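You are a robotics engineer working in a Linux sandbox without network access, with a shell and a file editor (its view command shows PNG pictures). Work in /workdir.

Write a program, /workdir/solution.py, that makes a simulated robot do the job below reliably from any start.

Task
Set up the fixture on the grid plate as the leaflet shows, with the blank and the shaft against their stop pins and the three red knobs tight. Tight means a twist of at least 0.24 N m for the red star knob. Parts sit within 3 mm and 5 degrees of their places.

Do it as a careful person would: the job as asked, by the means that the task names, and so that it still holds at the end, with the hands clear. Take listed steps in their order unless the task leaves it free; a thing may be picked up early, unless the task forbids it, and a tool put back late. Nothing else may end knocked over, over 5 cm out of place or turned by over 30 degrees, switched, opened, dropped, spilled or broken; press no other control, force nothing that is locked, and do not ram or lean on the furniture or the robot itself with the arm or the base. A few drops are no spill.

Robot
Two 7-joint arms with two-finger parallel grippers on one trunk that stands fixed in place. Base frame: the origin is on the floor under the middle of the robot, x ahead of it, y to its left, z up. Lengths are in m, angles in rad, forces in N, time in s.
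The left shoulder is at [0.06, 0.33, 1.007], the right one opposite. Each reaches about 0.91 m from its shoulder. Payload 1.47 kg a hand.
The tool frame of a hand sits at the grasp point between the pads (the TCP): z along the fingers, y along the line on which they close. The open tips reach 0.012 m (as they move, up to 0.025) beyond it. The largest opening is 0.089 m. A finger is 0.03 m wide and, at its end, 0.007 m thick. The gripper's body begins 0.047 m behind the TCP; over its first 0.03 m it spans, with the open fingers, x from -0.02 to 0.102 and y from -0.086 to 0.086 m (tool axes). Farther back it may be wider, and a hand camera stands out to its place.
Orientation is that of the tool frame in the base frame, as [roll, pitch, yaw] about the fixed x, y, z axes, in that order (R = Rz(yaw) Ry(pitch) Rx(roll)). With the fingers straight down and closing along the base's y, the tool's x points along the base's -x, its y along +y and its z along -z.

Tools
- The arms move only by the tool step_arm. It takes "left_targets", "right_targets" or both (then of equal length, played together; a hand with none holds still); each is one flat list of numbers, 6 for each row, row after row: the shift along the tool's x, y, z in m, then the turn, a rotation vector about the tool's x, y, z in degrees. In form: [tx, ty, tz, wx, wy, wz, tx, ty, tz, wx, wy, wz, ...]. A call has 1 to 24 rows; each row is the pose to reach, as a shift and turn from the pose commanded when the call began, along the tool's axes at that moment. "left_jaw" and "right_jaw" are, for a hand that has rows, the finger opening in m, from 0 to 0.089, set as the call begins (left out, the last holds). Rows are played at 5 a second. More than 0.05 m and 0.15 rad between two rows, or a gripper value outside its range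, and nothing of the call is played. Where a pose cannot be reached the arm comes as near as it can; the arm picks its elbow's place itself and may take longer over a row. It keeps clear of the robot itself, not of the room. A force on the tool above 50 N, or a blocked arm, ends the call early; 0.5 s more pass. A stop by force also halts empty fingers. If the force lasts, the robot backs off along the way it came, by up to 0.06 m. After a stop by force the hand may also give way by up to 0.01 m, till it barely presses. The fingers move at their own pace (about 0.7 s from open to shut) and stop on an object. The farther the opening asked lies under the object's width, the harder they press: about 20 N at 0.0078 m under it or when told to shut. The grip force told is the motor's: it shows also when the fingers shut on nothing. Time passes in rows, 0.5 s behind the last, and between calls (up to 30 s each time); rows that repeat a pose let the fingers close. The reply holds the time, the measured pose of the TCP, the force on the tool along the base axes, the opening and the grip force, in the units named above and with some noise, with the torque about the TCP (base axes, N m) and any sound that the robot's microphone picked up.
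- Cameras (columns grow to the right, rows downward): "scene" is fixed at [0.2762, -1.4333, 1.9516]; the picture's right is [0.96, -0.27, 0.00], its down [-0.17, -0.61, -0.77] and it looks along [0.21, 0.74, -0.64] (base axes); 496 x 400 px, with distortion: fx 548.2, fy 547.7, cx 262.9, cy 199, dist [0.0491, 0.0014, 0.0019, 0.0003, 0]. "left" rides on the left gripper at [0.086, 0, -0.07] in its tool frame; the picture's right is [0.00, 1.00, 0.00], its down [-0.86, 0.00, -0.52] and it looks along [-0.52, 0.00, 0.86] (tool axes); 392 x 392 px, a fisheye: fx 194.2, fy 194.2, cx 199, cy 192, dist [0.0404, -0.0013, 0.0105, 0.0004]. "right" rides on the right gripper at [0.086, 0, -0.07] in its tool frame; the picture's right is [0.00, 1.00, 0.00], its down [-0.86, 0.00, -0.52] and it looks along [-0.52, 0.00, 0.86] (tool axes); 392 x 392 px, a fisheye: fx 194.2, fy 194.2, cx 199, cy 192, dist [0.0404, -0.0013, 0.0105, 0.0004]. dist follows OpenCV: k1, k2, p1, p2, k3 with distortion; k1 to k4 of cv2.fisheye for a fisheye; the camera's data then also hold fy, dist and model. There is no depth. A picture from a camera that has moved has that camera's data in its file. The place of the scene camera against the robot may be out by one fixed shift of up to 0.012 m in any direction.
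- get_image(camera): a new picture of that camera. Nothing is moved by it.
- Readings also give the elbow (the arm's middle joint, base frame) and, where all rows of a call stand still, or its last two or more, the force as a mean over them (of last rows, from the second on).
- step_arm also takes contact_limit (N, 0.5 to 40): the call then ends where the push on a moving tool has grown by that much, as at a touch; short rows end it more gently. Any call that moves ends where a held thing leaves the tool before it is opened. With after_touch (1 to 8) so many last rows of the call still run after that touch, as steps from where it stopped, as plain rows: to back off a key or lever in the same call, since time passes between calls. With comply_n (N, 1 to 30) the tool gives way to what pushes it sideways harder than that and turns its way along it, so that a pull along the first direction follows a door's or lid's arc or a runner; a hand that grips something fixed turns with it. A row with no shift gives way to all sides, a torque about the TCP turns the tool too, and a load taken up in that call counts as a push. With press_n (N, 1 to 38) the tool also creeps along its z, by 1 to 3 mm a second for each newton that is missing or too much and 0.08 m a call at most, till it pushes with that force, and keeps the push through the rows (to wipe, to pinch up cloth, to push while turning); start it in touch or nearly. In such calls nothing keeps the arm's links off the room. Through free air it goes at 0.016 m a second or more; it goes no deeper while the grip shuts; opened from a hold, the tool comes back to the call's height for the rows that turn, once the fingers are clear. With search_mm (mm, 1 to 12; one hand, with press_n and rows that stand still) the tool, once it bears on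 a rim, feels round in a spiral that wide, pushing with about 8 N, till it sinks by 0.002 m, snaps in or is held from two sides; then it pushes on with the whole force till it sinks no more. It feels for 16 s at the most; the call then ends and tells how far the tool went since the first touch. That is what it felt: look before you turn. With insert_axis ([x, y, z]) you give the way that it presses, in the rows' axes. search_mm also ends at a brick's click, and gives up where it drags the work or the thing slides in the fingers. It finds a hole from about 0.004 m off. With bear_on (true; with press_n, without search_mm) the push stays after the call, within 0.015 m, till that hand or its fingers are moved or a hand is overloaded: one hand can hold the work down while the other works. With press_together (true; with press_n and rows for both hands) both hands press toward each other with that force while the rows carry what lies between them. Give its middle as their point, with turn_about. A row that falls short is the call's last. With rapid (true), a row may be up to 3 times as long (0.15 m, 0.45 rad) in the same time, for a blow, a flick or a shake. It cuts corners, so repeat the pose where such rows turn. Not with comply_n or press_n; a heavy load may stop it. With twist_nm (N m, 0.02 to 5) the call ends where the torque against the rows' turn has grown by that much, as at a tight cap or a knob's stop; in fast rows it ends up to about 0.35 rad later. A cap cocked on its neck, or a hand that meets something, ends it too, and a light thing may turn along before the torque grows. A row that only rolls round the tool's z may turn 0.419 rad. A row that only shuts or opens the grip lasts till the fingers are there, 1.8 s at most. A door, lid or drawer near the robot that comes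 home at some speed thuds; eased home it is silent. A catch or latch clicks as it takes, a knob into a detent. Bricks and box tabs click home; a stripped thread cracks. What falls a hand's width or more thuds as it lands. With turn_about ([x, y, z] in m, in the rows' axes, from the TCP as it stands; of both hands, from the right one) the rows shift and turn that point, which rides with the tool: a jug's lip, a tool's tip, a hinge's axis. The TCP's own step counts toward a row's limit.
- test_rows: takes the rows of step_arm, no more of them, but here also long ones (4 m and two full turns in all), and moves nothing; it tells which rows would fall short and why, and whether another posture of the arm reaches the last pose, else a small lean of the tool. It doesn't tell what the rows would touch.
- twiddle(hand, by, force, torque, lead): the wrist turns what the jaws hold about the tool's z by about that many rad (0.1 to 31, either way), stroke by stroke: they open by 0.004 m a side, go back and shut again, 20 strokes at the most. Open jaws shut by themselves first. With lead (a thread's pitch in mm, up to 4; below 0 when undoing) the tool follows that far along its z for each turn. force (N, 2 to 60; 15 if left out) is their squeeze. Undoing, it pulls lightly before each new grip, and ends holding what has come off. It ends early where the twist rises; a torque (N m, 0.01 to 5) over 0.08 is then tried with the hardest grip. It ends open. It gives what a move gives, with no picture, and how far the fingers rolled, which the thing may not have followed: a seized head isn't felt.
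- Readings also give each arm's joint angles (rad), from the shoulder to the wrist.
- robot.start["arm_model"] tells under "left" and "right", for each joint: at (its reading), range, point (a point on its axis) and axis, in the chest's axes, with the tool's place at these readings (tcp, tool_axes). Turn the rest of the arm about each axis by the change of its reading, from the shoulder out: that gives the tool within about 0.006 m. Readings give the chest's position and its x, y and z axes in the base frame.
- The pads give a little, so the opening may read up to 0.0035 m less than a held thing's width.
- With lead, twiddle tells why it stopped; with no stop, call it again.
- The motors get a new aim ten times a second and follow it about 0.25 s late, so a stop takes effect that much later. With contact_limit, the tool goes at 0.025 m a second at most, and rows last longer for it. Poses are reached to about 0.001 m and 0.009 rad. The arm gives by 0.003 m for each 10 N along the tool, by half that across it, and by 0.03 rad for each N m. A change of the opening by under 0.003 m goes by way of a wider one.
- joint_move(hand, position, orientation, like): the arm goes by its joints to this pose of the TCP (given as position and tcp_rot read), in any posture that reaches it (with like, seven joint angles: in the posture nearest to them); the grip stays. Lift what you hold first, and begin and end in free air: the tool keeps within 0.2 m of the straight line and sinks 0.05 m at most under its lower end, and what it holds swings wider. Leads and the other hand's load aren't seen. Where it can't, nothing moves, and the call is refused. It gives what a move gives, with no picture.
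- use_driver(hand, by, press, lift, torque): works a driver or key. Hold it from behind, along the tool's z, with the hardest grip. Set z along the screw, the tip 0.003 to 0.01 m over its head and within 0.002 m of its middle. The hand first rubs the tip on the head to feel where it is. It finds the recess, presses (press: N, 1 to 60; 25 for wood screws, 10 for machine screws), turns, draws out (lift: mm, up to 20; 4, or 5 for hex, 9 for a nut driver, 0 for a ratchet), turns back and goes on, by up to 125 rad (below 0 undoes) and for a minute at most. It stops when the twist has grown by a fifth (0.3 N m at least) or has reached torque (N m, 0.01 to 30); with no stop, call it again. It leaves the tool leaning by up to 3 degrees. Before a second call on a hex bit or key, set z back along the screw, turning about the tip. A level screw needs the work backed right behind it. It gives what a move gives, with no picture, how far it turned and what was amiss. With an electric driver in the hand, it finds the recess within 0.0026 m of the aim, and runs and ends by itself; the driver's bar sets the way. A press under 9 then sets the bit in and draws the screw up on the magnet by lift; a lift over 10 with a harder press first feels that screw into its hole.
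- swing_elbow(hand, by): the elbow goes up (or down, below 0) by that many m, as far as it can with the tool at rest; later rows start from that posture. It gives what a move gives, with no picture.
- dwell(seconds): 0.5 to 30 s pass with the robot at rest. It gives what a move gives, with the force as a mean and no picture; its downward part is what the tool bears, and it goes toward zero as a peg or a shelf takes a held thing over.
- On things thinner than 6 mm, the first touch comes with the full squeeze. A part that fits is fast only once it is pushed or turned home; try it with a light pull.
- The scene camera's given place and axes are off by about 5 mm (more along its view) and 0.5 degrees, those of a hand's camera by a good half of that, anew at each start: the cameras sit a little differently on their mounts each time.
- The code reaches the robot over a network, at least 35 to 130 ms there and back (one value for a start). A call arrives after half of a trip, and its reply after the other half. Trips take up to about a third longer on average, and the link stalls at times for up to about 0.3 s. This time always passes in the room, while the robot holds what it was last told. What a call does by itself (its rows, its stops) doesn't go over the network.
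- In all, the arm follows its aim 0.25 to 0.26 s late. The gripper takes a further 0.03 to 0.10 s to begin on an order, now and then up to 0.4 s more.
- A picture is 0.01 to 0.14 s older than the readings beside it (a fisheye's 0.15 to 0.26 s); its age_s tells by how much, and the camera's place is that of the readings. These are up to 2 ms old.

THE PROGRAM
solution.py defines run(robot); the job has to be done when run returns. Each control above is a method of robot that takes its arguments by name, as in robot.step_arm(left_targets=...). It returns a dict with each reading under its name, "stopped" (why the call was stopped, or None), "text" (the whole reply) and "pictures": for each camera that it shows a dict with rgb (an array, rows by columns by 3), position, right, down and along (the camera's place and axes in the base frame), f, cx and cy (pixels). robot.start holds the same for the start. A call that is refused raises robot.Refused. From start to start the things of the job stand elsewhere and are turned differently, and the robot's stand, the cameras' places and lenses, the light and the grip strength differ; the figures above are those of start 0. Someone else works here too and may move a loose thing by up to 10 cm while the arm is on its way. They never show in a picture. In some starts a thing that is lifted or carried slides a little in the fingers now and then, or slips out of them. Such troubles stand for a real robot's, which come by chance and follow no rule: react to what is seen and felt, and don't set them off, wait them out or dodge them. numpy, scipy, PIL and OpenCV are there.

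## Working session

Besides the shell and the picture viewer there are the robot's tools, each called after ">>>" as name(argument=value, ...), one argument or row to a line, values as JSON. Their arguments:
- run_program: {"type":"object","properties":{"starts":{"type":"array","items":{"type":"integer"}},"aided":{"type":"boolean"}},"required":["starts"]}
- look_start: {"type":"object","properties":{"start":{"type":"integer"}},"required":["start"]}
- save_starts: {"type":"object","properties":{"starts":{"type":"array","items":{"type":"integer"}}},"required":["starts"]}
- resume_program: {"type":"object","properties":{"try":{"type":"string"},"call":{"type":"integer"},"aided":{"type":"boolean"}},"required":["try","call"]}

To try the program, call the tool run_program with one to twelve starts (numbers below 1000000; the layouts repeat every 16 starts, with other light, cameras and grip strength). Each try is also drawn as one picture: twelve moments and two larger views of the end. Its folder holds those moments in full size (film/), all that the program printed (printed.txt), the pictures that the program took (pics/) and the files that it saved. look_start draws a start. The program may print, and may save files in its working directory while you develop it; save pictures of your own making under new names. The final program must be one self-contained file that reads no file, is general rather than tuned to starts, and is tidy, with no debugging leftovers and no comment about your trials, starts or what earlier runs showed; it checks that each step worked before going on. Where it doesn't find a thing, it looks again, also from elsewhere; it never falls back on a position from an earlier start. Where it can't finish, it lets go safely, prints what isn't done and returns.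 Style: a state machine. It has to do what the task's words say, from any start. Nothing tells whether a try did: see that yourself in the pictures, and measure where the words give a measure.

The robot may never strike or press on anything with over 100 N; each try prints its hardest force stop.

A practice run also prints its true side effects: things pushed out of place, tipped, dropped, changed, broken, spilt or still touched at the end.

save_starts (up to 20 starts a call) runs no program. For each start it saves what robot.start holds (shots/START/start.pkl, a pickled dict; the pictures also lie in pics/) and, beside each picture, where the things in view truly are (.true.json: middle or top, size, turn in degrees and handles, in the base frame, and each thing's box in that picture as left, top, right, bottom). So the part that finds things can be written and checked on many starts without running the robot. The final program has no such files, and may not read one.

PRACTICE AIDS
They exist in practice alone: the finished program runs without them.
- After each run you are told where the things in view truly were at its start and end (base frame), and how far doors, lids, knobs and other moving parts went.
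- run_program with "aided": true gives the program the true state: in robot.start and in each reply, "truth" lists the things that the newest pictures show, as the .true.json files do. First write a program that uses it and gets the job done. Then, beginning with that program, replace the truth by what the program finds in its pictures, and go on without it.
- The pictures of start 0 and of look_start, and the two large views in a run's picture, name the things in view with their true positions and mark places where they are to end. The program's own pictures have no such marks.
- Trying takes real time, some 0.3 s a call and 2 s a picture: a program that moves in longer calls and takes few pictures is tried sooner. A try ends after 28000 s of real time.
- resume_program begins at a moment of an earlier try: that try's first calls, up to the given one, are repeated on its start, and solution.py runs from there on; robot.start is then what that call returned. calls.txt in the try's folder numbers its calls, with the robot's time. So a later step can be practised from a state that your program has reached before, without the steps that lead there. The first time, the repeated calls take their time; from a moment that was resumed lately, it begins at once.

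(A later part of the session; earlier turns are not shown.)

```bash
cd /workdir && cat src/a_head.py src/g_job.py
```

```text
import contextlib
import dataclasses
import functools
import itertools

import cv2
import numpy as np
from scipy.optimize import least_squares
from scipy.spatial.distance import cdist
from scipy.spatial.transform import Rotation

UP = np.array([0.0, 0.0, 1.0])
FLIP = np.diag([1.0, -1.0, -1.0])

# The leaflet's plan. Holes are (row, column) from the plate's middle: rows count away from
# the robot, columns to its left.
PITCH = 0.030
PAD_HOLES = [(1, 3), (0, 2), (-1, 3)]
PIN_HOLES = [(3, -1), (2, 2), (1, 4), (-1, 4)]
POST_HOLES = [(3, 3), (0, -3), (-3, 3)]
VEE_HOLES = [(1, 0), (1, -2), (-1, 0), (-1, -2)]
STUDS = [(2, 3), (0, -2), (-2, 3)]
RINGS = {'red': PAD_HOLES, 'blue': PIN_HOLES, 'yellow': POST_HOLES}
PLUGS = [(i, j) for i in range(-3, 4) for j in range(-4, 5)
         if (i, j) not in PAD_HOLES + PIN_HOLES + POST_HOLES + VEE_HOLES + STUDS]


def unit(v):
    v = np.asarray(v, float)
    return v / np.maximum(np.linalg.norm(v, axis=-1, keepdims=True), 1e-12)


def turn(rotvec):
    return Rotation.from_rotvec(rotvec).as_matrix()


def yawed(degrees):
    return turn(np.radians(degrees) * UP)


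def wrap(degrees, period=360.0):
    return (degrees + period / 2) % period - period / 2


class Pose:
    """A rigid frame: origin p and axes R (as columns)."""

    def __init__(self, p=(0, 0, 0), R=None):
        self.p = np.array(p, float)
        self.R = np.eye(3) if R is None else np.array(R, float)

    def __mul__(self, other):
        return Pose(self.p + self.R @ other.p, self.R @ other.R)

    def __call__(self, points):
        return np.asarray(points, float) @ self.R.T + self.p

    def inv(self):
        return Pose(-self.R.T @ self.p, self.R.T)

    def shifted(self, by):
        return Pose(self.p + by, self.R)

    def turned(self, rotvec, about=None):
        R = turn(rotvec)
        about = self.p if about is None else about
        return Pose(about + R @ (self.p - about), R @ self.R)

    @property
    def yaw(self):
        return np.degrees(np.arctan2(self.R[1, 0], self.R[0, 0]))

    @property
    def tilt(self):
        return np.degrees(np.arccos(np.clip(self.R[2, 2], -1, 1)))


def flat(x, y, z, yaw=0.0):
    return Pose((x, y, z), yawed(yaw))


def hole(ij, z=0.0):
    return np.array([ij[0] * PITCH, ij[1] * PITCH, z])


# ---------------------------------------------------------------- the job

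class Step:
    """One line of the leaflet: a kind of part and its place in the plate's frame."""

    def __init__(self, kind, place):
        self.kind, self.place = kind, place
        self.thing, self.tries, self.tight_rounds = None, 0, 0
        self.overtravel = SNUG * (2 if kind is SHAFT else 1)

    def is_done(self):
        return self.thing is not None and (self.kind is not KNOB or self.tight_rounds > 0)

    def __str__(self):
        row, column = np.round(self.place.p[:2] / PITCH).astype(int)
        return f'the {self.kind.name} at row {row}, column {column}'


SHAFT_LEVEL = 0.0182
STEPS = ([(PAD, Pose(hole(ij))) for ij in PAD_HOLES] + [(PIN, Pose(hole(ij))) for ij in PIN_HOLES]
         + [(POST, Pose(hole(ij))) for ij in POST_HOLES] + [(VEE, Pose(hole((i, -1)))) for i in (1, -1)]
         + [(SHAFT, flat(0.012, -PITCH, SHAFT_LEVEL)), (BLANK, flat(0.002, 0.084, PAD.high[2]))]
         + [(STRAP, flat(*hole(ij, CLAMP_LEVEL), yaw)) for ij, yaw in zip(STUDS, (180, 90, 0))]
         + [(KNOB, Pose(hole(ij, CLAMP_LEVEL + STRAP.high[2]))) for ij in STUDS])
# No finger fits between the seated shaft and its stud, so the shaft is let go on the vees' far flank.
SHAFT_RELEASE = np.array([-0.005, 0.0055, 0.0055])
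HEADROOM, BERTH, LOWEST_CARRY = 0.016, 0.014, 0.045
FREE_STEP, LADEN_STEP = 0.04, 0.016
# The work is pushed this far past the place where it would just touch its pins, which have some play.
SNUG = np.array([0.00055, 0.00055, 0.0])
THREAD, LEAD = 0.009, 0.00125
TIGHT, FIRM = 0.26, 0.31
SURE, LIKELY = 0.78, 0.62
TRIES_PER_STEP = 20

# How far a part may be off its place in the plate's frame, from and to, and turned by how many degrees.
TOLERANCES = {BLANK: ((-0.0003, -0.0004, -0.003), (0.0022, 0.0022, 0.002), 2.0),
              SHAFT: ((-0.0005, -0.002, -0.002), (0.0020, 0.002, 0.002), 2.0),
              STRAP: ((-0.0024, -0.0024, -0.004), (0.0024, 0.0024, 0.003), 3.0),
              KNOB: ((-0.003, -0.003, -0.003), (0.003, 0.003, THREAD + 0.003), 8.0)}
PEG_TOLERANCE = ((-0.003, -0.003, -0.004), (0.003, 0.003, 0.004), 8.0)

# Where the hands look from: offset from the plate's middle, heading and tilt.
PLATE_LOOKS = {'right': [((-0.04, -0.02, 0.16), 20, 30), ((-0.06, 0.0, 0.14), -40, 10),
                         ((-0.06, -0.02, 0.14), 80, 10), ((-0.02, -0.02, 0.14), 20, 45)],
               'left': [((-0.04, 0.05, 0.16), -25, 30), ((-0.07, 0.07, 0.14), 30, 15),
                        ((-0.07, 0.07, 0.14), -85, 15), ((-0.02, 0.05, 0.14), -25, 45)]}
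RACK_LOOKS = [((-0.08, 0.34, 0.16), 0, 28), ((-0.16, 0.30, 0.13), 0, 30)]
BENCH_LOOKS = [((-0.20, -0.26, 0.15), 0, 28), ((-0.18, -0.40, 0.15), 0, 28),
               ((0.02, -0.36, 0.15), -10, 30), ((0.0, -0.24, 0.15), 10, 30)]
# From the plate's middle: where the bench is searched, and where a part may be set down for a new grip.
SEARCH_AREAS = [(x, y, 0.0) for x in (-0.10, 0.10) for y in np.arange(-0.5, 0.55, 0.2)]
SPOTS = [(-0.160, y, -PLATE_THICKNESS) for y in (0.0, 0.06, -0.06, 0.12)] + [
    (x, y, -PLATE_THICKNESS) for x in (-0.11, -0.02) for y in (-0.26, -0.36)]


class Job:
    """The state machine. Each state is a method that returns the next one; any Trouble leads to `recover`."""

    def __init__(self, robot):
        self.robot = robot
        self.arms = {name: Arm(robot, name) for name in ('right', 'left')}
        self.steps = [Step(*step) for step in STEPS]
        self.step = self.steps[0]
        self.furniture, self.stock, self.trail, self.phantoms, self.doubts = [], [], [], [], []
        self.plate = self.cradle = self.busy = self.move = self.held = self.stray = self.arrival = None
        self.calibrated = self.unsettled = False

    def run(self):
        state = self.unfold
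        while state:
            print('==', state.__name__, self.step)  #D
            self.robot.tag = f'{state.__name__} {self.step.kind.name}'  #D
            try:
                state = state()
            except (Trouble, self.robot.Refused) as trouble:
                print(f'Trouble with {self.step}: {trouble}.')
                str(trouble) == 'drop' or builtins.print(int(self.robot.last['t']), state.__name__, self.step.kind.name[-5:], str(trouble)[:40])  #D
                self.step.tries += 1
                state = self.recover if self.step.tries <= TRIES_PER_STEP else self.give_up

    # ---- what is where

    def things(self):
        return self.furniture + self.stock + [step.thing for step in self.steps if step.thing]

    def place(self, step):
        return self.plate * step.place

    def spots(self):
        return self.plate(SPOTS)

    def free_places(self, kind, things):
        """Where a part may be set down as it lies, with a cost for each."""
        if kind is SHAFT and self.cradle:
            return [(0.0, self.cradle * flat(0, 0, CRADLE_LEVEL, yaw)) for yaw in (0, 180)]
        return resting_places(kind, np.eye(3), self.spots(), things)

    def offset(self, step, thing):
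        """How far a thing is from the step's place, along the plate's axes."""
        return (thing.pose.p - self.place(step).p) @ self.plate.R

    def is_in_place(self, step, thing):
        """A part that has been found in place before gets a little more leeway, for the pictures' scatter."""
        low, high, degrees = TOLERANCES.get(step.kind, PEG_TOLERANCE)
        low, high = np.array([low, high]) + [[-0.0004], [0.0004]] * np.array(step.thing is not None)
        offset, kind = self.offset(step, thing), thing.kind
        turned = wrap(thing.pose.yaw - self.place(step).yaw, kind.period) if kind.period else 0.0
        tilt = abs(np.degrees(thing.pose.R[2, 0])) if kind is SHAFT else thing.pose.tilt
        print('offset', kind.name, offset * 1000, round(turned, 1), round(tilt, 1))  #D
        return (kind is step.kind and np.all((low <= offset) & (offset <= high))
                and abs(turned) <= degrees and tilt <= degrees + 2)

    def is_only_turned(self, step, thing):
        return self.is_in_place(step, Thing(step.kind, Pose(thing.pose.p, self.place(step).R)))

    def mate(self, step, kind):
        """The step that puts a kind of part on the same stud."""
        return next(other for other in self.steps
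                    if other.kind is kind and np.allclose(other.place.p[:2], step.place.p[:2]))

    def holds(self):
        return self.held is not None and abs(self.move.arm.opening - self.move.grasp.width) < 0.004

    def expect_hold(self):
        if not self.holds():
            raise Trouble('the fingers do not hold it')

    # ---- getting about

    def bulk(self, opening):
        """Points on the hand and on what it holds, in the tool frame."""
        points = hand_points(round(opening, 3))
        return np.vstack([points, self.held(self.move.grasp.kind.points)]) if self.held else points

    def clear_level(self, *poses):
        """The height of the tool at which hand and load, turned as in any of the poses, pass over everything."""
        tallest = max([self.plate.p[2] + STUD_HEIGHT] + [thing.top for thing in self.things()])
        return tallest + HEADROOM + max(-(self.bulk(0.03) @ pose.R.T)[:, 2].min() for pose in poses)

    def carrying_level(self, pose):
        """The height of the tool at which hand and load pass over what stands near a pose."""
        points = pose(self.bulk(self.move.grasp.width))
        tops = np.full(len(points), self.furniture[0].top + LOWEST_CARRY)
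        for thing in self.things():
            near = thing.gap(points + np.outer(thing.centre[2] - points[:, 2], UP)) < BERTH
            tops[near] = np.maximum(tops[near], thing.top + HEADROOM)
        return pose.p[2] + (tops - points[:, 2]).max()

    def route(self, arm, goal):
        """The way to over the goal. A steep hand rights itself before it turns, and a load is kept low."""
        level = self.clear_level(arm.pose, goal)
        ends = []
        for pose in (arm.pose, goal):
            pose = within_reach(arm, pose.shifted(max(level - pose.p[2], 0) * UP))
            heading, tilt, _ = lean_of(pose.R)
            ends.append([pose, within_reach(arm, Pose(pose.p, lean(heading, 25)))] if tilt > STEEP else [pose])
        if not self.held:
            return ends[0][int(arm.pose.p[2] > level - 0.003):] + ends[1][::-1]
        poses = [arm.pose] + arm.path(ends[0][1:] + ends[1][::-1], 0.012)
        rows = np.arange(len(poses))
        ramps = 0.010 * np.maximum(np.abs(rows[:, None] - rows) - 1, 0)
        levels = np.max([self.carrying_level(pose) for pose in poses] - ramps, axis=1)
        levels[0] = max(levels[0], arm.pose.p[2])
        return [within_reach(arm, Pose((*pose.p[:2], z), pose.R)) for pose, z in zip(poses, levels)]

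    def park(self, arm):
        arm.go(*self.route(arm, arm.home), arm.home, rest=0, tolerance=0.05)
        with contextlib.suppress(self.robot.Refused):
            arm.unfold()

    def travel(self, arm, goal, jaw=None):
        """Takes a hand to the goal, with the other hand parked."""
        if self.busy not in (None, arm):
            self.park(self.busy)
        self.busy = arm
        route, step = self.route(arm, goal), LADEN_STEP if self.held else FREE_STEP
        stopped = arm.follow(route, step, jaw, rest=3)
        if arm.is_wound():
            print('WOUND', arm.read('joint angles'))  #D
            self.park(arm)
        if stopped or not arm.is_at(route[-1], 0.004):
            arm.go(*self.route(arm, goal), step=step, jaw=jaw, rest=3)
        if not arm.is_at(goal, 0.004):
            arm.go(goal, step=0.02, rest=3)

    def look_from(self, arm, offset, heading, tilt):
        self.travel(arm, Pose(self.plate.p + offset, lean(heading, tilt)), jaw=0.089)
        return arm.look()

    def look_round(self, point):
        """Pictures of a spot from four sides."""
        arm = min(self.arms.values(), key=lambda a: np.linalg.norm(point - a.shoulder) - 0.06 * (a is self.busy))
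        heading = bearing(arm, point)
        R = lean(heading, 12 if np.linalg.norm((point - arm.shoulder)[:2]) < 0.70 else 30)
        views = []
        for ahead, aside in ((-0.05, -0.08), (-0.12, 0), (-0.05, 0.08), (0, 0)):
            x, y, _ = point + yawed(heading) @ [ahead, aside, 0]
            tool = Pose((min(x, self.plate.p[0] + PLATE_HALF[0]), y, self.clear_level(Pose(R=R))), R)
            self.travel(arm, within_reach(arm, tool, EASY_REACH), jaw=0.089)
            views.append(arm.look())
        return views

    def glimpse_plate(self):
        """The plate's rough pose: from the scene camera, or else from a hand passing high over the bench."""
        plate = None if self.step.tries else spot_plate(View(self.robot.start['pictures']['scene']))
        arm = self.busy = self.arms['right']
        for y in (-0.30, -0.10, 0.10):
            if plate is None:
                arm.go(Pose((0.60, y, arm.home.p[2]), lean(0, 25)), rest=3)
                plate = spot_plate(arm.look())
        if plate is None:
            raise Trouble('the grid plate is not to be seen')
        return plate

    def observe(self, step):
        """The step's part as pictures from all round show it at its place, or None."""
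        place = self.place(step)
        pose, support = fit(step.kind, place, self.look_round(place.p), ALL_BUT_ROLL, (5, 4, 2.5, 1.5, 1.5))
        print('sits', round(support, 2))  #D
        self.robot.compare(Thing(step.kind, pose))  #D
        return Thing(step.kind, pose) if support > 0.35 else None

    def descend(self, arm, tool):
        """Lowers the open fingers round a part and shuts them."""
        if arm.follow([tool], step=0.01, contact_limit=5):
            arm.snags.append(tool)
            raise Trouble('the fingers met something on the way down')
        arm.trim(tool)
        arm.grip(0)

    def rise(self, arm):
        arm.go(arm.pose.shifted(HOVER * UP), step=0.02, rest=3)

    # ---- states: getting to know the bench

    def unfold(self):
        for arm in self.arms.values():
            arm.unfold()
        return self.find_plate

    def find_plate(self):
        """Finds the plate, and with its pattern of holes the true places of the hand cameras."""
        self.plate = self.glimpse_plate()
        views = {name: [self.look_from(arm, *look) for look in PLATE_LOOKS[name]] for name, arm in self.arms.items()}
        rough = spot_plate(views['right'][0]) or spot_plate(views['left'][0]) or self.plate
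        self.plate, mounts, misfit = calibrate(views, rough, {name: arm.mount for name, arm in self.arms.items()})
        print('plate', self.plate.p, self.plate.yaw, misfit)  #D
        if misfit > 0.5:
            raise Trouble('the grid plate does not match its pictures')
< truncated lines 336-539 >
...rm.pose.p[2] - tool.p[2] > 0.006:
            arm.search(10, 4)
            print('searched', (arm.pose.p - tool.p) * 1000)  #D
        self.expect_hold()
        if arm.pose.p[2] - tool.p[2] > 0.006:
            raise Trouble('it does not go home')

    def insert(self):
        self.sink(PEG_LENGTH)
        return self.release

    def slip_on(self):
        self.sink(STUD_HEIGHT - CLAMP_LEVEL)
        return self.release

    def lay_blank(self):
        """Lowers the blank to just over its pads, slides it up to the pins and sets it down."""
        arm, tool = self.move.arm, self.move.end * self.held.inv()
        x, y, _ = self.plate.R.T
        clear = tool.shifted(-0.002 * x - 0.003 * y)
        arm.go(Pose((*clear.p[:2], arm.pose.p[2]), clear.R))
        if arm.pose.p[2] - tool.p[2] > 0.006 and not self.lower(clear, 0.030):
            arm.feel((tool.p[2] + 0.002 - arm.pose.p[2]) * UP, 4)
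        if arm.pose.p[2] - tool.p[2] > 0.010:
            raise Trouble('it met something on the way down')
        for way in (y, x):
            arm.creep(tool.p + self.plate.R @ self.step.overtravel, way)
        print('blank', (arm.pose.p - tool.p) * 1000)  #D
        arm.feel(-0.006 * UP, 4, 0.001)
        print('blank', (arm.pose.p - tool.p) * 1000)  #D
        self.expect_hold()
        return self.release

    def lay_shaft(self):
        arm, tool = self.move.arm, self.move.end * self.held.inv()
        self.lower(tool, 0.045)
        arm.feel((tool.p[2] - 0.003 - arm.pose.p[2]) * UP, 4)
        print('down', (arm.pose.p - tool.p) * 1000)  #D
        self.expect_hold()
        if arm.pose.p[2] - tool.p[2] > 0.005:
            raise Trouble('it met something on the way down')
        self.held = None
        arm.grip(self.move.grasp.width + 0.004)
        arm.go(arm.pose.shifted(0.06 * UP), step=0.005)
        return self.push_shaft

    def push_shaft(self):
        """Pushes the shaft along its vees up to the stop pin, with the shut fingers."""
        arm, ahead = self.arms['right'], self.plate.R[:, 0]
        R = lean(self.plate.yaw, 25)
        end = self.place(self.step)([SHAFT.low[0] + self.step.overtravel[0], 0, SHAFT.middle])
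        touch = Pose(end - R @ [FINGER_HALF_WIDTH, 0, tip_depth(0)], R)
        start = touch.shifted(-0.016 * ahead)
        self.travel(arm, start.shifted(0.06 * UP), jaw=0)
        if arm.feel(-0.06 * UP, 4, 0.01):
            raise Trouble('there is no room behind it')
        arm.creep(touch.p, ahead)
        print('push', (arm.pose.p - touch.p) * 1000)  #D
        arm.go(start, start.shifted(0.06 * UP), rest=3)
        return self.check

    def set_down(self):
        """Sets the held part down on the bench, to take it anew."""
        arm, tool = self.move.arm, self.move.end * self.held.inv()
        if not self.lower(tool, 0.004):
            arm.feel(-0.007 * UP, 2.5, 0.001)
        print('down', (arm.pose.p - tool.p) * 1000)  #D
        self.held = None
        arm.grip(self.move.grasp.loose)
        self.rise(arm)
        self.move = None
        return self.search

    def release(self):
        self.held = None
        self.move.arm.grip(self.move.grasp.loose)
        self.rise(self.move.arm)
        return self.check_peg if self.step.kind.pegs else self.check

    def check_peg(self):
        """Looks whether the pegged part stands where it was put, which may be a halfway place."""
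        kind, move, self.move = self.step.kind, self.move, None
        pose, support = fit(kind, move.end, [move.arm.look()], floor=self.plate.p[2])
        print('placed', (pose.p - move.end.p) * 1000, round(support, 2))  #D
        if support < 0.4 or np.linalg.norm(pose.p - move.end.p) > 0.003:
            raise Trouble('it does not stand where it was put')
        if np.linalg.norm(move.end.p - self.place(self.step).p) < 0.001:
            return self.accept
        self.stock.append(Thing(kind, move.end))
        return self.choose

    def check(self):
        """Looks whether the work or a strap sits in its place, and goes on to right a small miss."""
        step, place, self.move = self.step, self.place(self.step), None
        thing = self.observe(step)
        if thing and self.is_in_place(step, thing):
            return self.accept
        step.tries += 1
        if thing and step.tries < TRIES_PER_STEP:
            miss = SNUG - self.offset(step, thing)
            if np.abs(miss).max() < 0.004:
                step.overtravel = np.clip(step.overtravel + 0.6 * miss, 0, 4.5 * SNUG)
            pushed = Thing(step.kind, thing.pose.shifted(miss[0] * self.plate.R[:, 0]))
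            if step.kind is SHAFT and miss[0] > 0 and self.is_in_place(step, pushed):
                return self.push_shaft
            if step.kind is STRAP and self.is_only_turned(step, thing):
                return self.square
        raise Trouble('it does not sit in its place')

    def accept(self):
        self.step.thing = Thing(self.step.kind, self.place(self.step))
        self.trail, self.phantoms = [], []
        self.unsettled |= all(bool(step.thing) == (step.kind is not KNOB) for step in self.steps)
        for arm in self.arms.values():
            arm.snags = []
        return self.choose

    def check_loose_parts(self):
        """The work or a strap that no knob holds yet may have been nudged since it was put in place."""
        clamped = [self.mate(step, STRAP) for step in self.steps if step.kind is KNOB and step.thing]
        for step in self.steps:
            if step.thing and step not in clamped and (step.kind is STRAP or step.kind in (SHAFT, BLANK) and not clamped):
                thing = self.observe(step)
                if not (thing and self.is_in_place(step, thing)):
                    self.step, step.thing, self.trail = step, None, [self.place(step).p]
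                    return self.check
        self.unsettled = False
        return self.choose

    def square(self):
        """Turns a strap that sits askew on its stud back into line, by closing the fingers on one of its ends."""
        step, place, knob = self.step, self.place(self.step), self.mate(self.step, KNOB)
        self.move = plan_squaring(self.arms.values(), place, [t for t in self.things() if t is not step.thing])
        if self.move.grasp is None:
            raise Trouble('there is no room to set it straight')
        arm, tool = self.move.arm, place * self.move.grasp.tool
        print('square', arm.name, lean_of(tool.R), self.move.grasp.tool.p, self.move.cost)  #D
        self.travel(arm, tool.shifted(HOVER * UP), jaw=self.move.grasp.open)
        self.descend(arm, tool)
        arm.grip(self.move.grasp.open)
        self.rise(arm)
        if knob.thing:
            self.step = knob
            return self.run_down
        return self.check

    # ---- states: the knobs

    def stroke(self, arm, tool, sweep, height):
        """Turns the gripped knob through the sweep, down along its thread. True once it has seated."""
        rows = [(stance * tool).shifted((height - LEAD * SWEEP_STEP * k / 360) * UP) for k, stance in enumerate(sweep)]
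        stopped = arm.play(rows[1:] + rows[-1:], origin=rows[0], twist_nm=0.15)
        print('stroke', stopped)  #D
        return bool(stopped)

    def knob_grasp(self):
        """The arm, grasp and sweep for turning the step's knob on its stud."""
        arm, things = self.arms['right'], [thing for thing in self.things() if thing is not self.step.thing]
        options = [(cost, grasp, grasp.sweep(arm, self.place(self.step), things)) for cost, grasp in grasps(KNOB)]
        _, grasp, sweep = min(options, key=lambda option: option[0] + 20 / (len(option[2]) + 0.1))
        if len(sweep) < 6:
            raise Trouble('there is no room to turn it')
        return arm, grasp, sweep

    def screw_on(self):
        """Sets the knob on its stud, starts it on the thread, and tries with a light pull that it has caught."""
        arm, tool = self.move.arm, self.held.inv()
        sweep = self.move.grasp.sweep(arm, self.place(self.step), self.things())
        for _ in range(2):
            if not self.lower(sweep[0] * tool, THREAD + 0.003) and not arm.feel(-0.008 * UP, 4, 0.001):
                raise Trouble('it did not meet its stud')
            height = (arm.pose * self.held).p[2] - sweep[0].p[2]
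            print('down', height, len(sweep))  #D
            self.stroke(arm, tool, sweep, height)
            self.expect_hold()
            before = arm.pose
            arm.feel(0.003 * UP, 5, 0.001)
            caught = arm.pose.p[2] - before.p[2] < 0.0015
            print('pull', caught, (arm.pose.p - before.p) * 1000, arm.force)  #D
            if caught:
                self.held = None
                arm.grip(self.move.grasp.open + 0.002)
                self.rise(arm)
                return self.run_down
            arm.go(arm.pose.shifted(0.010 * UP))
        raise Trouble('it does not catch the thread')

    def run_down(self):
        """Turns the knob, stroke by stroke, till it seats on the strap."""
        arm, grasp, sweep = self.knob_grasp()
        self.move = Move(0.0, arm, grasp)
        drop = LEAD * SWEEP_STEP * (len(sweep) - 1) / 360
        back = [(stance * grasp.tool).shifted(drop * UP) for stance in sweep[::-1]]
        self.travel(arm, back[-1].shifted(HOVER * UP), jaw=grasp.open + 0.002)
        self.descend(arm, back[-1])
        for count in range(int(1.5 * THREAD / drop)):
            if abs(arm.opening - grasp.width) > 0.004:
                raise Trouble('the fingers did not close on it')
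            seated = self.stroke(arm, grasp.tool, sweep, drop)
            arm.grip(grasp.open + 0.002)
            if seated:
                print('turns', (count + 1) * drop / LEAD)  #D
                self.rise(arm)
                return self.accept
            arm.play(back[1:] + back[-1:], origin=back[0].shifted(-drop * UP))
            if not arm.is_at(back[-1], 0.002):
                arm.trim(back[-1])
            arm.grip(0)
        raise Trouble('it does not seat')

    def loosen(self):
        """Eases the knob over the step's strap by one stroke."""
        strap, self.step = self.step, self.mate(self.step, KNOB)
        self.step.tight_rounds = 0
        arm, grasp, sweep = self.knob_grasp()
        self.move = Move(0.0, arm, grasp)
        rows = [stance * grasp.tool for stance in sweep[::-1]]
        self.travel(arm, rows[0].shifted(HOVER * UP), jaw=grasp.open + 0.002)
        self.descend(arm, rows[0])
        arm.play(rows[1:] + rows[-1:], origin=rows[0])
        arm.grip(grasp.open + 0.002)
        self.rise(arm)
        self.step = strap
        return self.square

    def choose_knob(self):
        """Goes round the knobs twice, since tightening one clamp can ease another."""
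        self.step = min((step for step in self.steps if step.kind is KNOB), key=lambda step: step.tight_rounds)
        return self.tighten if self.step.tight_rounds < 2 else self.inspect

    def tighten(self):
        """Turns the seated knob on degree by degree, till the wrist feels a firm twist."""
        step, (arm, grasp, sweep) = self.step, self.knob_grasp()
        self.move = Move(0.0, arm, grasp)
        tool = sweep[max(len(sweep) // 2 - 5, 0)] * grasp.tool
        self.travel(arm, tool.shifted(HOVER * UP), jaw=grasp.open + 0.002)
        self.descend(arm, tool)
        twists, held = [0.0], 0.0
        while len(twists) < min(80, SWEEP_STEP * (len(sweep) - 1)) and held < FIRM:
            twists.append(arm.nudge(-1.0, self.place(step).p))
            held = max(held, min(twists[-2:]))
        step.held = getattr(step, 'held', []) + [round(float(held), 2)]  #D
        print('twists', np.round(twists, 2).tolist(), arm.read('grasp_force'))  #D
        arm.grip(grasp.open + 0.002)
        self.rise(arm)
        if held < TIGHT:
            step.thing, step.tight_rounds, self.trail = None, 0, [self.place(step).p]
            raise Trouble('it is not tight')
        step.tight_rounds += 1
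        return self.choose

    # ---- states: when something has gone wrong, and the end

    def recover(self):
        """Gets the hand clear. A part still in it is set down for a new grip; any other is looked for."""
        if not self.calibrated:
            return self.unfold
        arm, move = self.busy, self.move
        self.unsettled = True
        if self.holds() and not arm.feel(0.025 * UP, 12, 0.005):
            things = self.things()
            R = np.eye(3) if move.end.tilt < 45 else turn(np.pi / 2 * Y)
            places = self.free_places(move.grasp.kind, things) if move.end.tilt < 45 else resting_places(
                move.grasp.kind, R, self.spots(), things)
            _, end = best_place(arm, move.grasp, places, things)
            if end:
                move.end, self.arrival = end, self.set_down
                return self.carry
        if self.held:
            self.trail.append((arm.pose * self.held).p)
        self.held = self.move = None
        if move and move.arm is arm:
            arm.grip(max(arm.opening, move.grasp.loose))
        arm.feel(max(self.clear_level(arm.pose) - arm.pose.p[2], 0) * UP, 15, 0.01)
        if arm.is_wound():
            self.park(arm)
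        return self.search if self.trail and not self.stray and not self.step.thing else self.choose

    def inspect(self):
        """A last look at the straps and the work. A strap that has turned under its knob is set straight."""
        self.doubts = []
        for step in self.steps[::-1]:
            if step.kind in (SHAFT, BLANK, STRAP):
                thing = self.observe(step)
                if thing and self.is_in_place(step, thing):
                    continue
                step.tries += 4
                if thing and step.kind is STRAP and self.is_only_turned(step, thing) and step.tries < TRIES_PER_STEP:
                    self.step = step
                    return self.loosen
                self.doubts.append(step)
        return self.finish

    def give_up(self):
        """Lowers a part that is still held till it rests on something, and lets go."""
        arm = self.busy
        with contextlib.suppress(Trouble, self.robot.Refused):
            if self.holds():
                arm.feel((self.furniture[0].top - arm.pose.p[2]) * UP, 4, 0.005)
            if self.move:
                self.held = None
                arm.grip(max(arm.opening, self.move.grasp.loose))
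                self.rise(arm)
        return self.finish

    def finish(self):
        with contextlib.suppress(Trouble, self.robot.Refused):
            if self.busy:
                self.park(self.busy)
        left = [str(step) for step in self.steps if not step.is_done() or step in self.doubts]
        print('Not done: ' + '; '.join(left) + '.' if left else 'The fixture is set up and the knobs are tight.')
        builtins.print('left', len(left), left[:2], 'twists', [getattr(s, 'held', 0) for s in self.steps if s.kind is KNOB])  #D


def run(robot):
    Job(robot).run()
```

```bash
cd /workdir && sed -n 245,465p src/g_job.py
```

```text
        """Finds the plate, and with its pattern of holes the true places of the hand cameras."""
        self.plate = self.glimpse_plate()
        views = {name: [self.look_from(arm, *look) for look in PLATE_LOOKS[name]] for name, arm in self.arms.items()}
        rough = spot_plate(views['right'][0]) or spot_plate(views['left'][0]) or self.plate
        self.plate, mounts, misfit = calibrate(views, rough, {name: arm.mount for name, arm in self.arms.items()})
        print('plate', self.plate.p, self.plate.yaw, misfit)  #D
        if misfit > 0.5:
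            raise Trouble('the grid plate does not match its pictures')
        for name, mount in mounts.items():
            self.arms[name].mount = mount
        foot = self.plate.shifted(-PLATE_THICKNESS * UP)
        self.furniture = [Thing(BENCH, foot), Thing(PLATE, foot)]
        self.furniture += [Thing(PLATE_CLAMP, foot * flat(0, side * 0.1555, 0)) for side in (-1, 1)]
        self.furniture += [Thing(STUD, self.plate * Pose(hole(ij))) for ij in STUDS]
        self.calibrated = True
        return self.survey_bench

    def survey_bench(self):
        """Finds the loose parts beside the plate."""
        views = [self.look_from(self.arms['right'], *look) for look in BENCH_LOOKS]
        low, high = self.plate([(-0.24, -0.62, 0), (0.28, -0.07, 0)])
        self.stock = [thing for thing in self.stock if thing.kind.upright.pegs or thing is self.stray]
        for kind in (BLANK, SHAFT, KNOB, STRAP):
            wanted = (sum(step.kind is kind and not step.thing for step in self.steps)
                      - sum(thing.kind.upright is kind for thing in self.stock))
            for merit, thing in seek(kind, views, low, high, self.things(), fallen=False)[:wanted] if wanted else []:
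                print('found', kind.name, thing.pose.p, thing.pose.yaw, merit)  #D
                if merit > LIKELY:
                    self.stock.append(thing)
                    if kind is SHAFT and self.cradle is None:
                        self.cradle = flat(*thing.pose.p[:2], self.furniture[0].top, thing.pose.yaw)
                        self.furniture.append(Thing(CRADLE, self.cradle))
        return self.choose

    def survey_rack(self):
        """Finds the rack, and with it the parts in its slots."""
        views = [self.look_from(self.arms['left'], *look) for look in RACK_LOOKS]
        low, high = self.plate([(-0.27, 0.13, 0), (0.18, 0.63, 0)])
        rack, support = max((fit(RACK, pose, views) for _, pose in hunt(RACK, self.furniture[0].top, views, low, high, 3)),
                            key=lambda fitted: fitted[1], default=(None, 0.0))
        print('rack', rack and (rack.p, rack.yaw), support)  #D
        if support < 0.5:
            raise Trouble('the rack is not to be seen')
        rack = flat(*rack.p, wrap(rack.yaw, 180))
        self.furniture.append(Thing(RACK, rack))
        self.stock += [Thing(kind, rack * flat(*xy, RACK_THICKNESS)) for kind, xy in RACK_SLOTS]
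        return self.choose

    def search(self):
        """Looks for the step's part: first where it was last, then ever farther over the bench."""
        step, place = self.step, self.place(self.step)
        near = self.trail[-1] if self.trail else place.p
        areas = sorted(self.plate(SEARCH_AREAS), key=lambda area: np.linalg.norm(area - near))
        best, searched = (LIKELY, None), []
        for count, area in enumerate(self.trail[::-1] + areas, 1):
            if any(np.linalg.norm((area - other)[:2]) < 0.05 for other in searched):
                continue
            searched.append(area)
            views = self.look_round(area)
            likely = [Thing(step.kind, place)] if np.linalg.norm((area - place.p)[:2]) < 0.1 else []
            for merit, thing in seek(step.kind, views, area - 0.13, area + 0.13, self.things(), likely)[:2]:
                print('maybe', thing.centre, round(merit, 2), np.round(thing.note, 2))  #D
                if merit < LIKELY - 0.1 or best[0] > SURE:
                    break
                close = views if np.linalg.norm((thing.centre - area)[:2]) < 0.04 else self.look_round(thing.centre)
                for merit, thing in seek(step.kind, close, thing.centre - 0.02, thing.centre + 0.02, self.things(), [thing])[:1]:
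                    print('close', [(round(m, 2), ([t.kind.upright] + t.kind.upright.fallen).index(t.kind), round(t.pose.tilt)) for m, t in seek.rated[:6]], np.round(thing.note, 2))  #D
                    merit -= 0.1 * sum(np.linalg.norm(thing.centre - phantom) < 0.01 for phantom in self.phantoms)
                    best = max(best, (merit, thing), key=lambda rated: rated[0])
            if best[0] > SURE - 0.07 * (count == len(self.trail)):
                break
        thing = best[1]
        if thing is None:
            step.tries += TRIES_PER_STEP // 3
            raise Trouble('it is nowhere to be seen')
        print('FOUND', thing.kind.name, ([step.kind] + step.kind.fallen).index(thing.kind), thing.centre, round(thing.pose.yaw), round(thing.pose.tilt), round(best[0], 2))  #D
        self.robot.compare(thing)  #D
        self.trail = [thing.centre]
        if self.is_in_place(step, thing):
            return self.run_down if step.kind is KNOB else self.accept
        self.stray = thing
        self.stock.append(thing)
        return self.survey_bench if step.tries % 4 == 3 and not step.kind.pegs else self.choose

    # ---- states: moving a part

    def choose(self):
        self.move = None
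        if not any(thing.kind is RACK for thing in self.furniture):
            return self.survey_rack
        step = next((step for step in self.steps if not step.thing), None)
        if step is None:
            return self.choose_knob
        if self.unsettled and not self.stray and step.kind in (STRAP, KNOB):
            return self.check_loose_parts
        self.step = step
        return self.plan if any(thing.kind.upright is step.kind for thing in self.stock) else self.search

    def plan(self):
        """Chooses the next move: to the part's place if that can be done, or else one that prepares it."""
        self.step.tries += 1
        if self.step.tries > TRIES_PER_STEP:
            return self.give_up
        kind, place, things, arms = self.step.kind, self.place(self.step), self.things(), self.arms.values()
        sources = [self.stray] if self.stray else [thing for thing in self.stock if thing.kind is kind]
        others = [thing for thing in things if thing is not sources[0]]
        upright, level = sources[0].kind is kind, sources[0].pose.tilt < 8
        move, self.arrival = Move(), {BLANK: self.lay_blank, SHAFT: self.lay_shaft, STRAP: self.slip_on,
                                      KNOB: self.screw_on}.get(kind, self.insert)
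        if upright and level:
            move = plan_fitting(arms, sources, place.shifted(self.plate.R @ SHAFT_RELEASE) if kind is SHAFT else place, things)
            for other in self.steps:
                if move.cost > 4 and kind.pegs and other.kind is kind and other is not self.step and not other.thing:
                    first = plan_fitting(arms, sources, self.place(other), things)
                    first.cost += 1.5 + plan_fitting(arms, [Thing(kind, self.place(other))], place, things).cost
                    move = min(move, first, key=lambda m: m.cost)
        elif level:
            move, self.arrival = plan_roll(arms, sources[0], self.spots(), others), self.set_down
        if move.pick_cost > (3.5 if upright else 1.5):
            fetch = plan_fetch(arms, sources[0], self.free_places(sources[0].kind, others), others)
            if fetch.cost + 0.5 < move.cost:
                move, self.arrival = fetch, self.set_down
        if move.cost > 14:
            drag = plan_drag(arms, sources[0], others)
            if drag.cost + 10 < move.cost:
                move, self.arrival = drag, self.drag
        if move.cost == np.inf:
            self.stock.remove(sources[0])
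            self.stray, self.trail = None, [sources[0].centre]
            self.phantoms.append(sources[0].centre)
            raise Trouble('there is no way to take hold of it')
        self.move = move
        print('plan', round(move.cost, 2), self.arrival.__name__, move.arm.name, np.round(lean_of((move.start * move.grasp.tool).R)), np.round(lean_of((move.end * move.grasp.tool).R)), round(move.grasp.width, 4), move.start.p, move.end.p)  #D
        return self.approach

    def approach(self):
        """Hovers over the part and makes sure that it is still there."""
        move, arm, kind = self.move, self.move.arm, self.move.thing.kind
        hover = (move.start * move.grasp.tool).shifted(HOVER * UP)
        wide = min(move.grasp.open + 0.02, 0.089)
        self.travel(arm, hover, wide if crowding(hover, wide, self.things()) < 1 else move.grasp.open)
        view = arm.look()
        pose, support = fit(kind, move.start, [view], floor=move.start.p[2] if kind.pegs else -np.inf)
        merit, shift = 0.6 * support + 0.4 * likeness(kind, pose, [view]), np.linalg.norm(pose.p - move.start.p)
        print('refit', (pose.p - move.start.p) * 1000, round(pose.yaw - move.start.yaw, 1), round(support, 2), round(merit, 2))  #D
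        is_stray, self.stray = move.thing is self.stray, None
        self.stock.remove(move.thing)
        self.trail = [move.thing.centre]
        if not is_stray and (support < 0.4 or merit < 0.55 or shift > 0.004):
            self.move = None
            return self.search
        if not is_stray and not kind.pegs:
            move.start = pose
        return self.drag if self.arrival == self.drag else self.pick

    def drag(self):
        """Sets the fingertips on a part that they cannot get round, and slides it to where they can."""
        move, arm = self.move, self.move.arm
        tool = move.start * move.grasp.tool
        arm.go(tool.shifted(0.035 * UP), jaw=move.grasp.width)
        arm.follow([tool.shifted(-0.008 * UP)], step=0.005, contact_limit=3)
        print('touch', (arm.pose.p - tool.p) * 1000)  #D
        if abs(arm.pose.p[2] - tool.p[2]) > 0.006:
            arm.snags.append(tool)
            raise Trouble('the fingers did not come down on it')
        arm.wipe(move.end.p - move.start.p, 7)
        arm.feel(HOVER * UP, 15, 0.005)
        self.move, self.trail = None, [move.end(move.thing.kind.middle * UP)]
        return self.search

    def pick(self):
        move, arm = self.move, self.move.arm
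        tool = move.start * move.grasp.tool
        arm.go(tool.shifted(0.035 * UP), jaw=move.grasp.open)
        self.descend(arm, tool)
        print('width', arm.opening, (arm.pose.p - tool.p) * 1000)  #D
        if not -0.0025 < arm.opening - move.grasp.width < 0.004:
            self.phantoms.append(move.thing.centre)
            raise Trouble('the fingers did not close on it')
        meant = move.grasp.tool.inv()
        self.held = meant.shifted(((arm.pose.inv() * move.start).p - meant.p) * [1, 0, 1])
        if (self.arrival == self.lay_blank and np.linalg.norm(move.start.p - move.end.p) < 0.008
                and angle_between(move.start, move.end) < 8):
            return self.lay_blank
        arm.go(arm.pose.shifted(0.02 * UP), step=0.008, rest=0)
        self.expect_hold()
        return self.carry

    def carry(self):
        move, arm = self.move, self.move.arm
        tool = move.end * self.held.inv()
        self.travel(arm, tool.shifted((self.carrying_level(tool) - tool.p[2]) * UP))
        self.expect_hold()
        self.trail.append(move.end.p)
        self.robot.in_hand(self)  #D
        return self.arrival

    def lower(self, tool, height):
        """Brings the held part down to a height over a pose of the tool. True if it met something before."""
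        arm = self.move.arm
        if arm.follow([tool.shifted(height * UP)], step=0.005, contact_limit=5):
            return True
        arm.trim(tool.shifted(height * UP))
        return False

    def sink(self, entry):
        """Lowers the held part into or over its mate, which it meets `entry` above its place."""
        arm, tool = self.move.arm, self.move.end * self.held.inv()
        if not self.lower(tool, entry + 0.002):
            arm.feel(-(entry + 0.004) * UP, 7)
        print('sink', (arm.pose.p - tool.p) * 1000)  #D
        if arm.pose.p[2] - tool.p[2] > 0.006:
            arm.search(10, 4)
            print('searched', (arm.pose.p - tool.p) * 1000)  #D
        self.expect_hold()
        if arm.pose.p[2] - tool.p[2] > 0.006:
            raise Trouble('it does not go home')

    def insert(self):
        self.sink(PEG_LENGTH)
        return self.release
```

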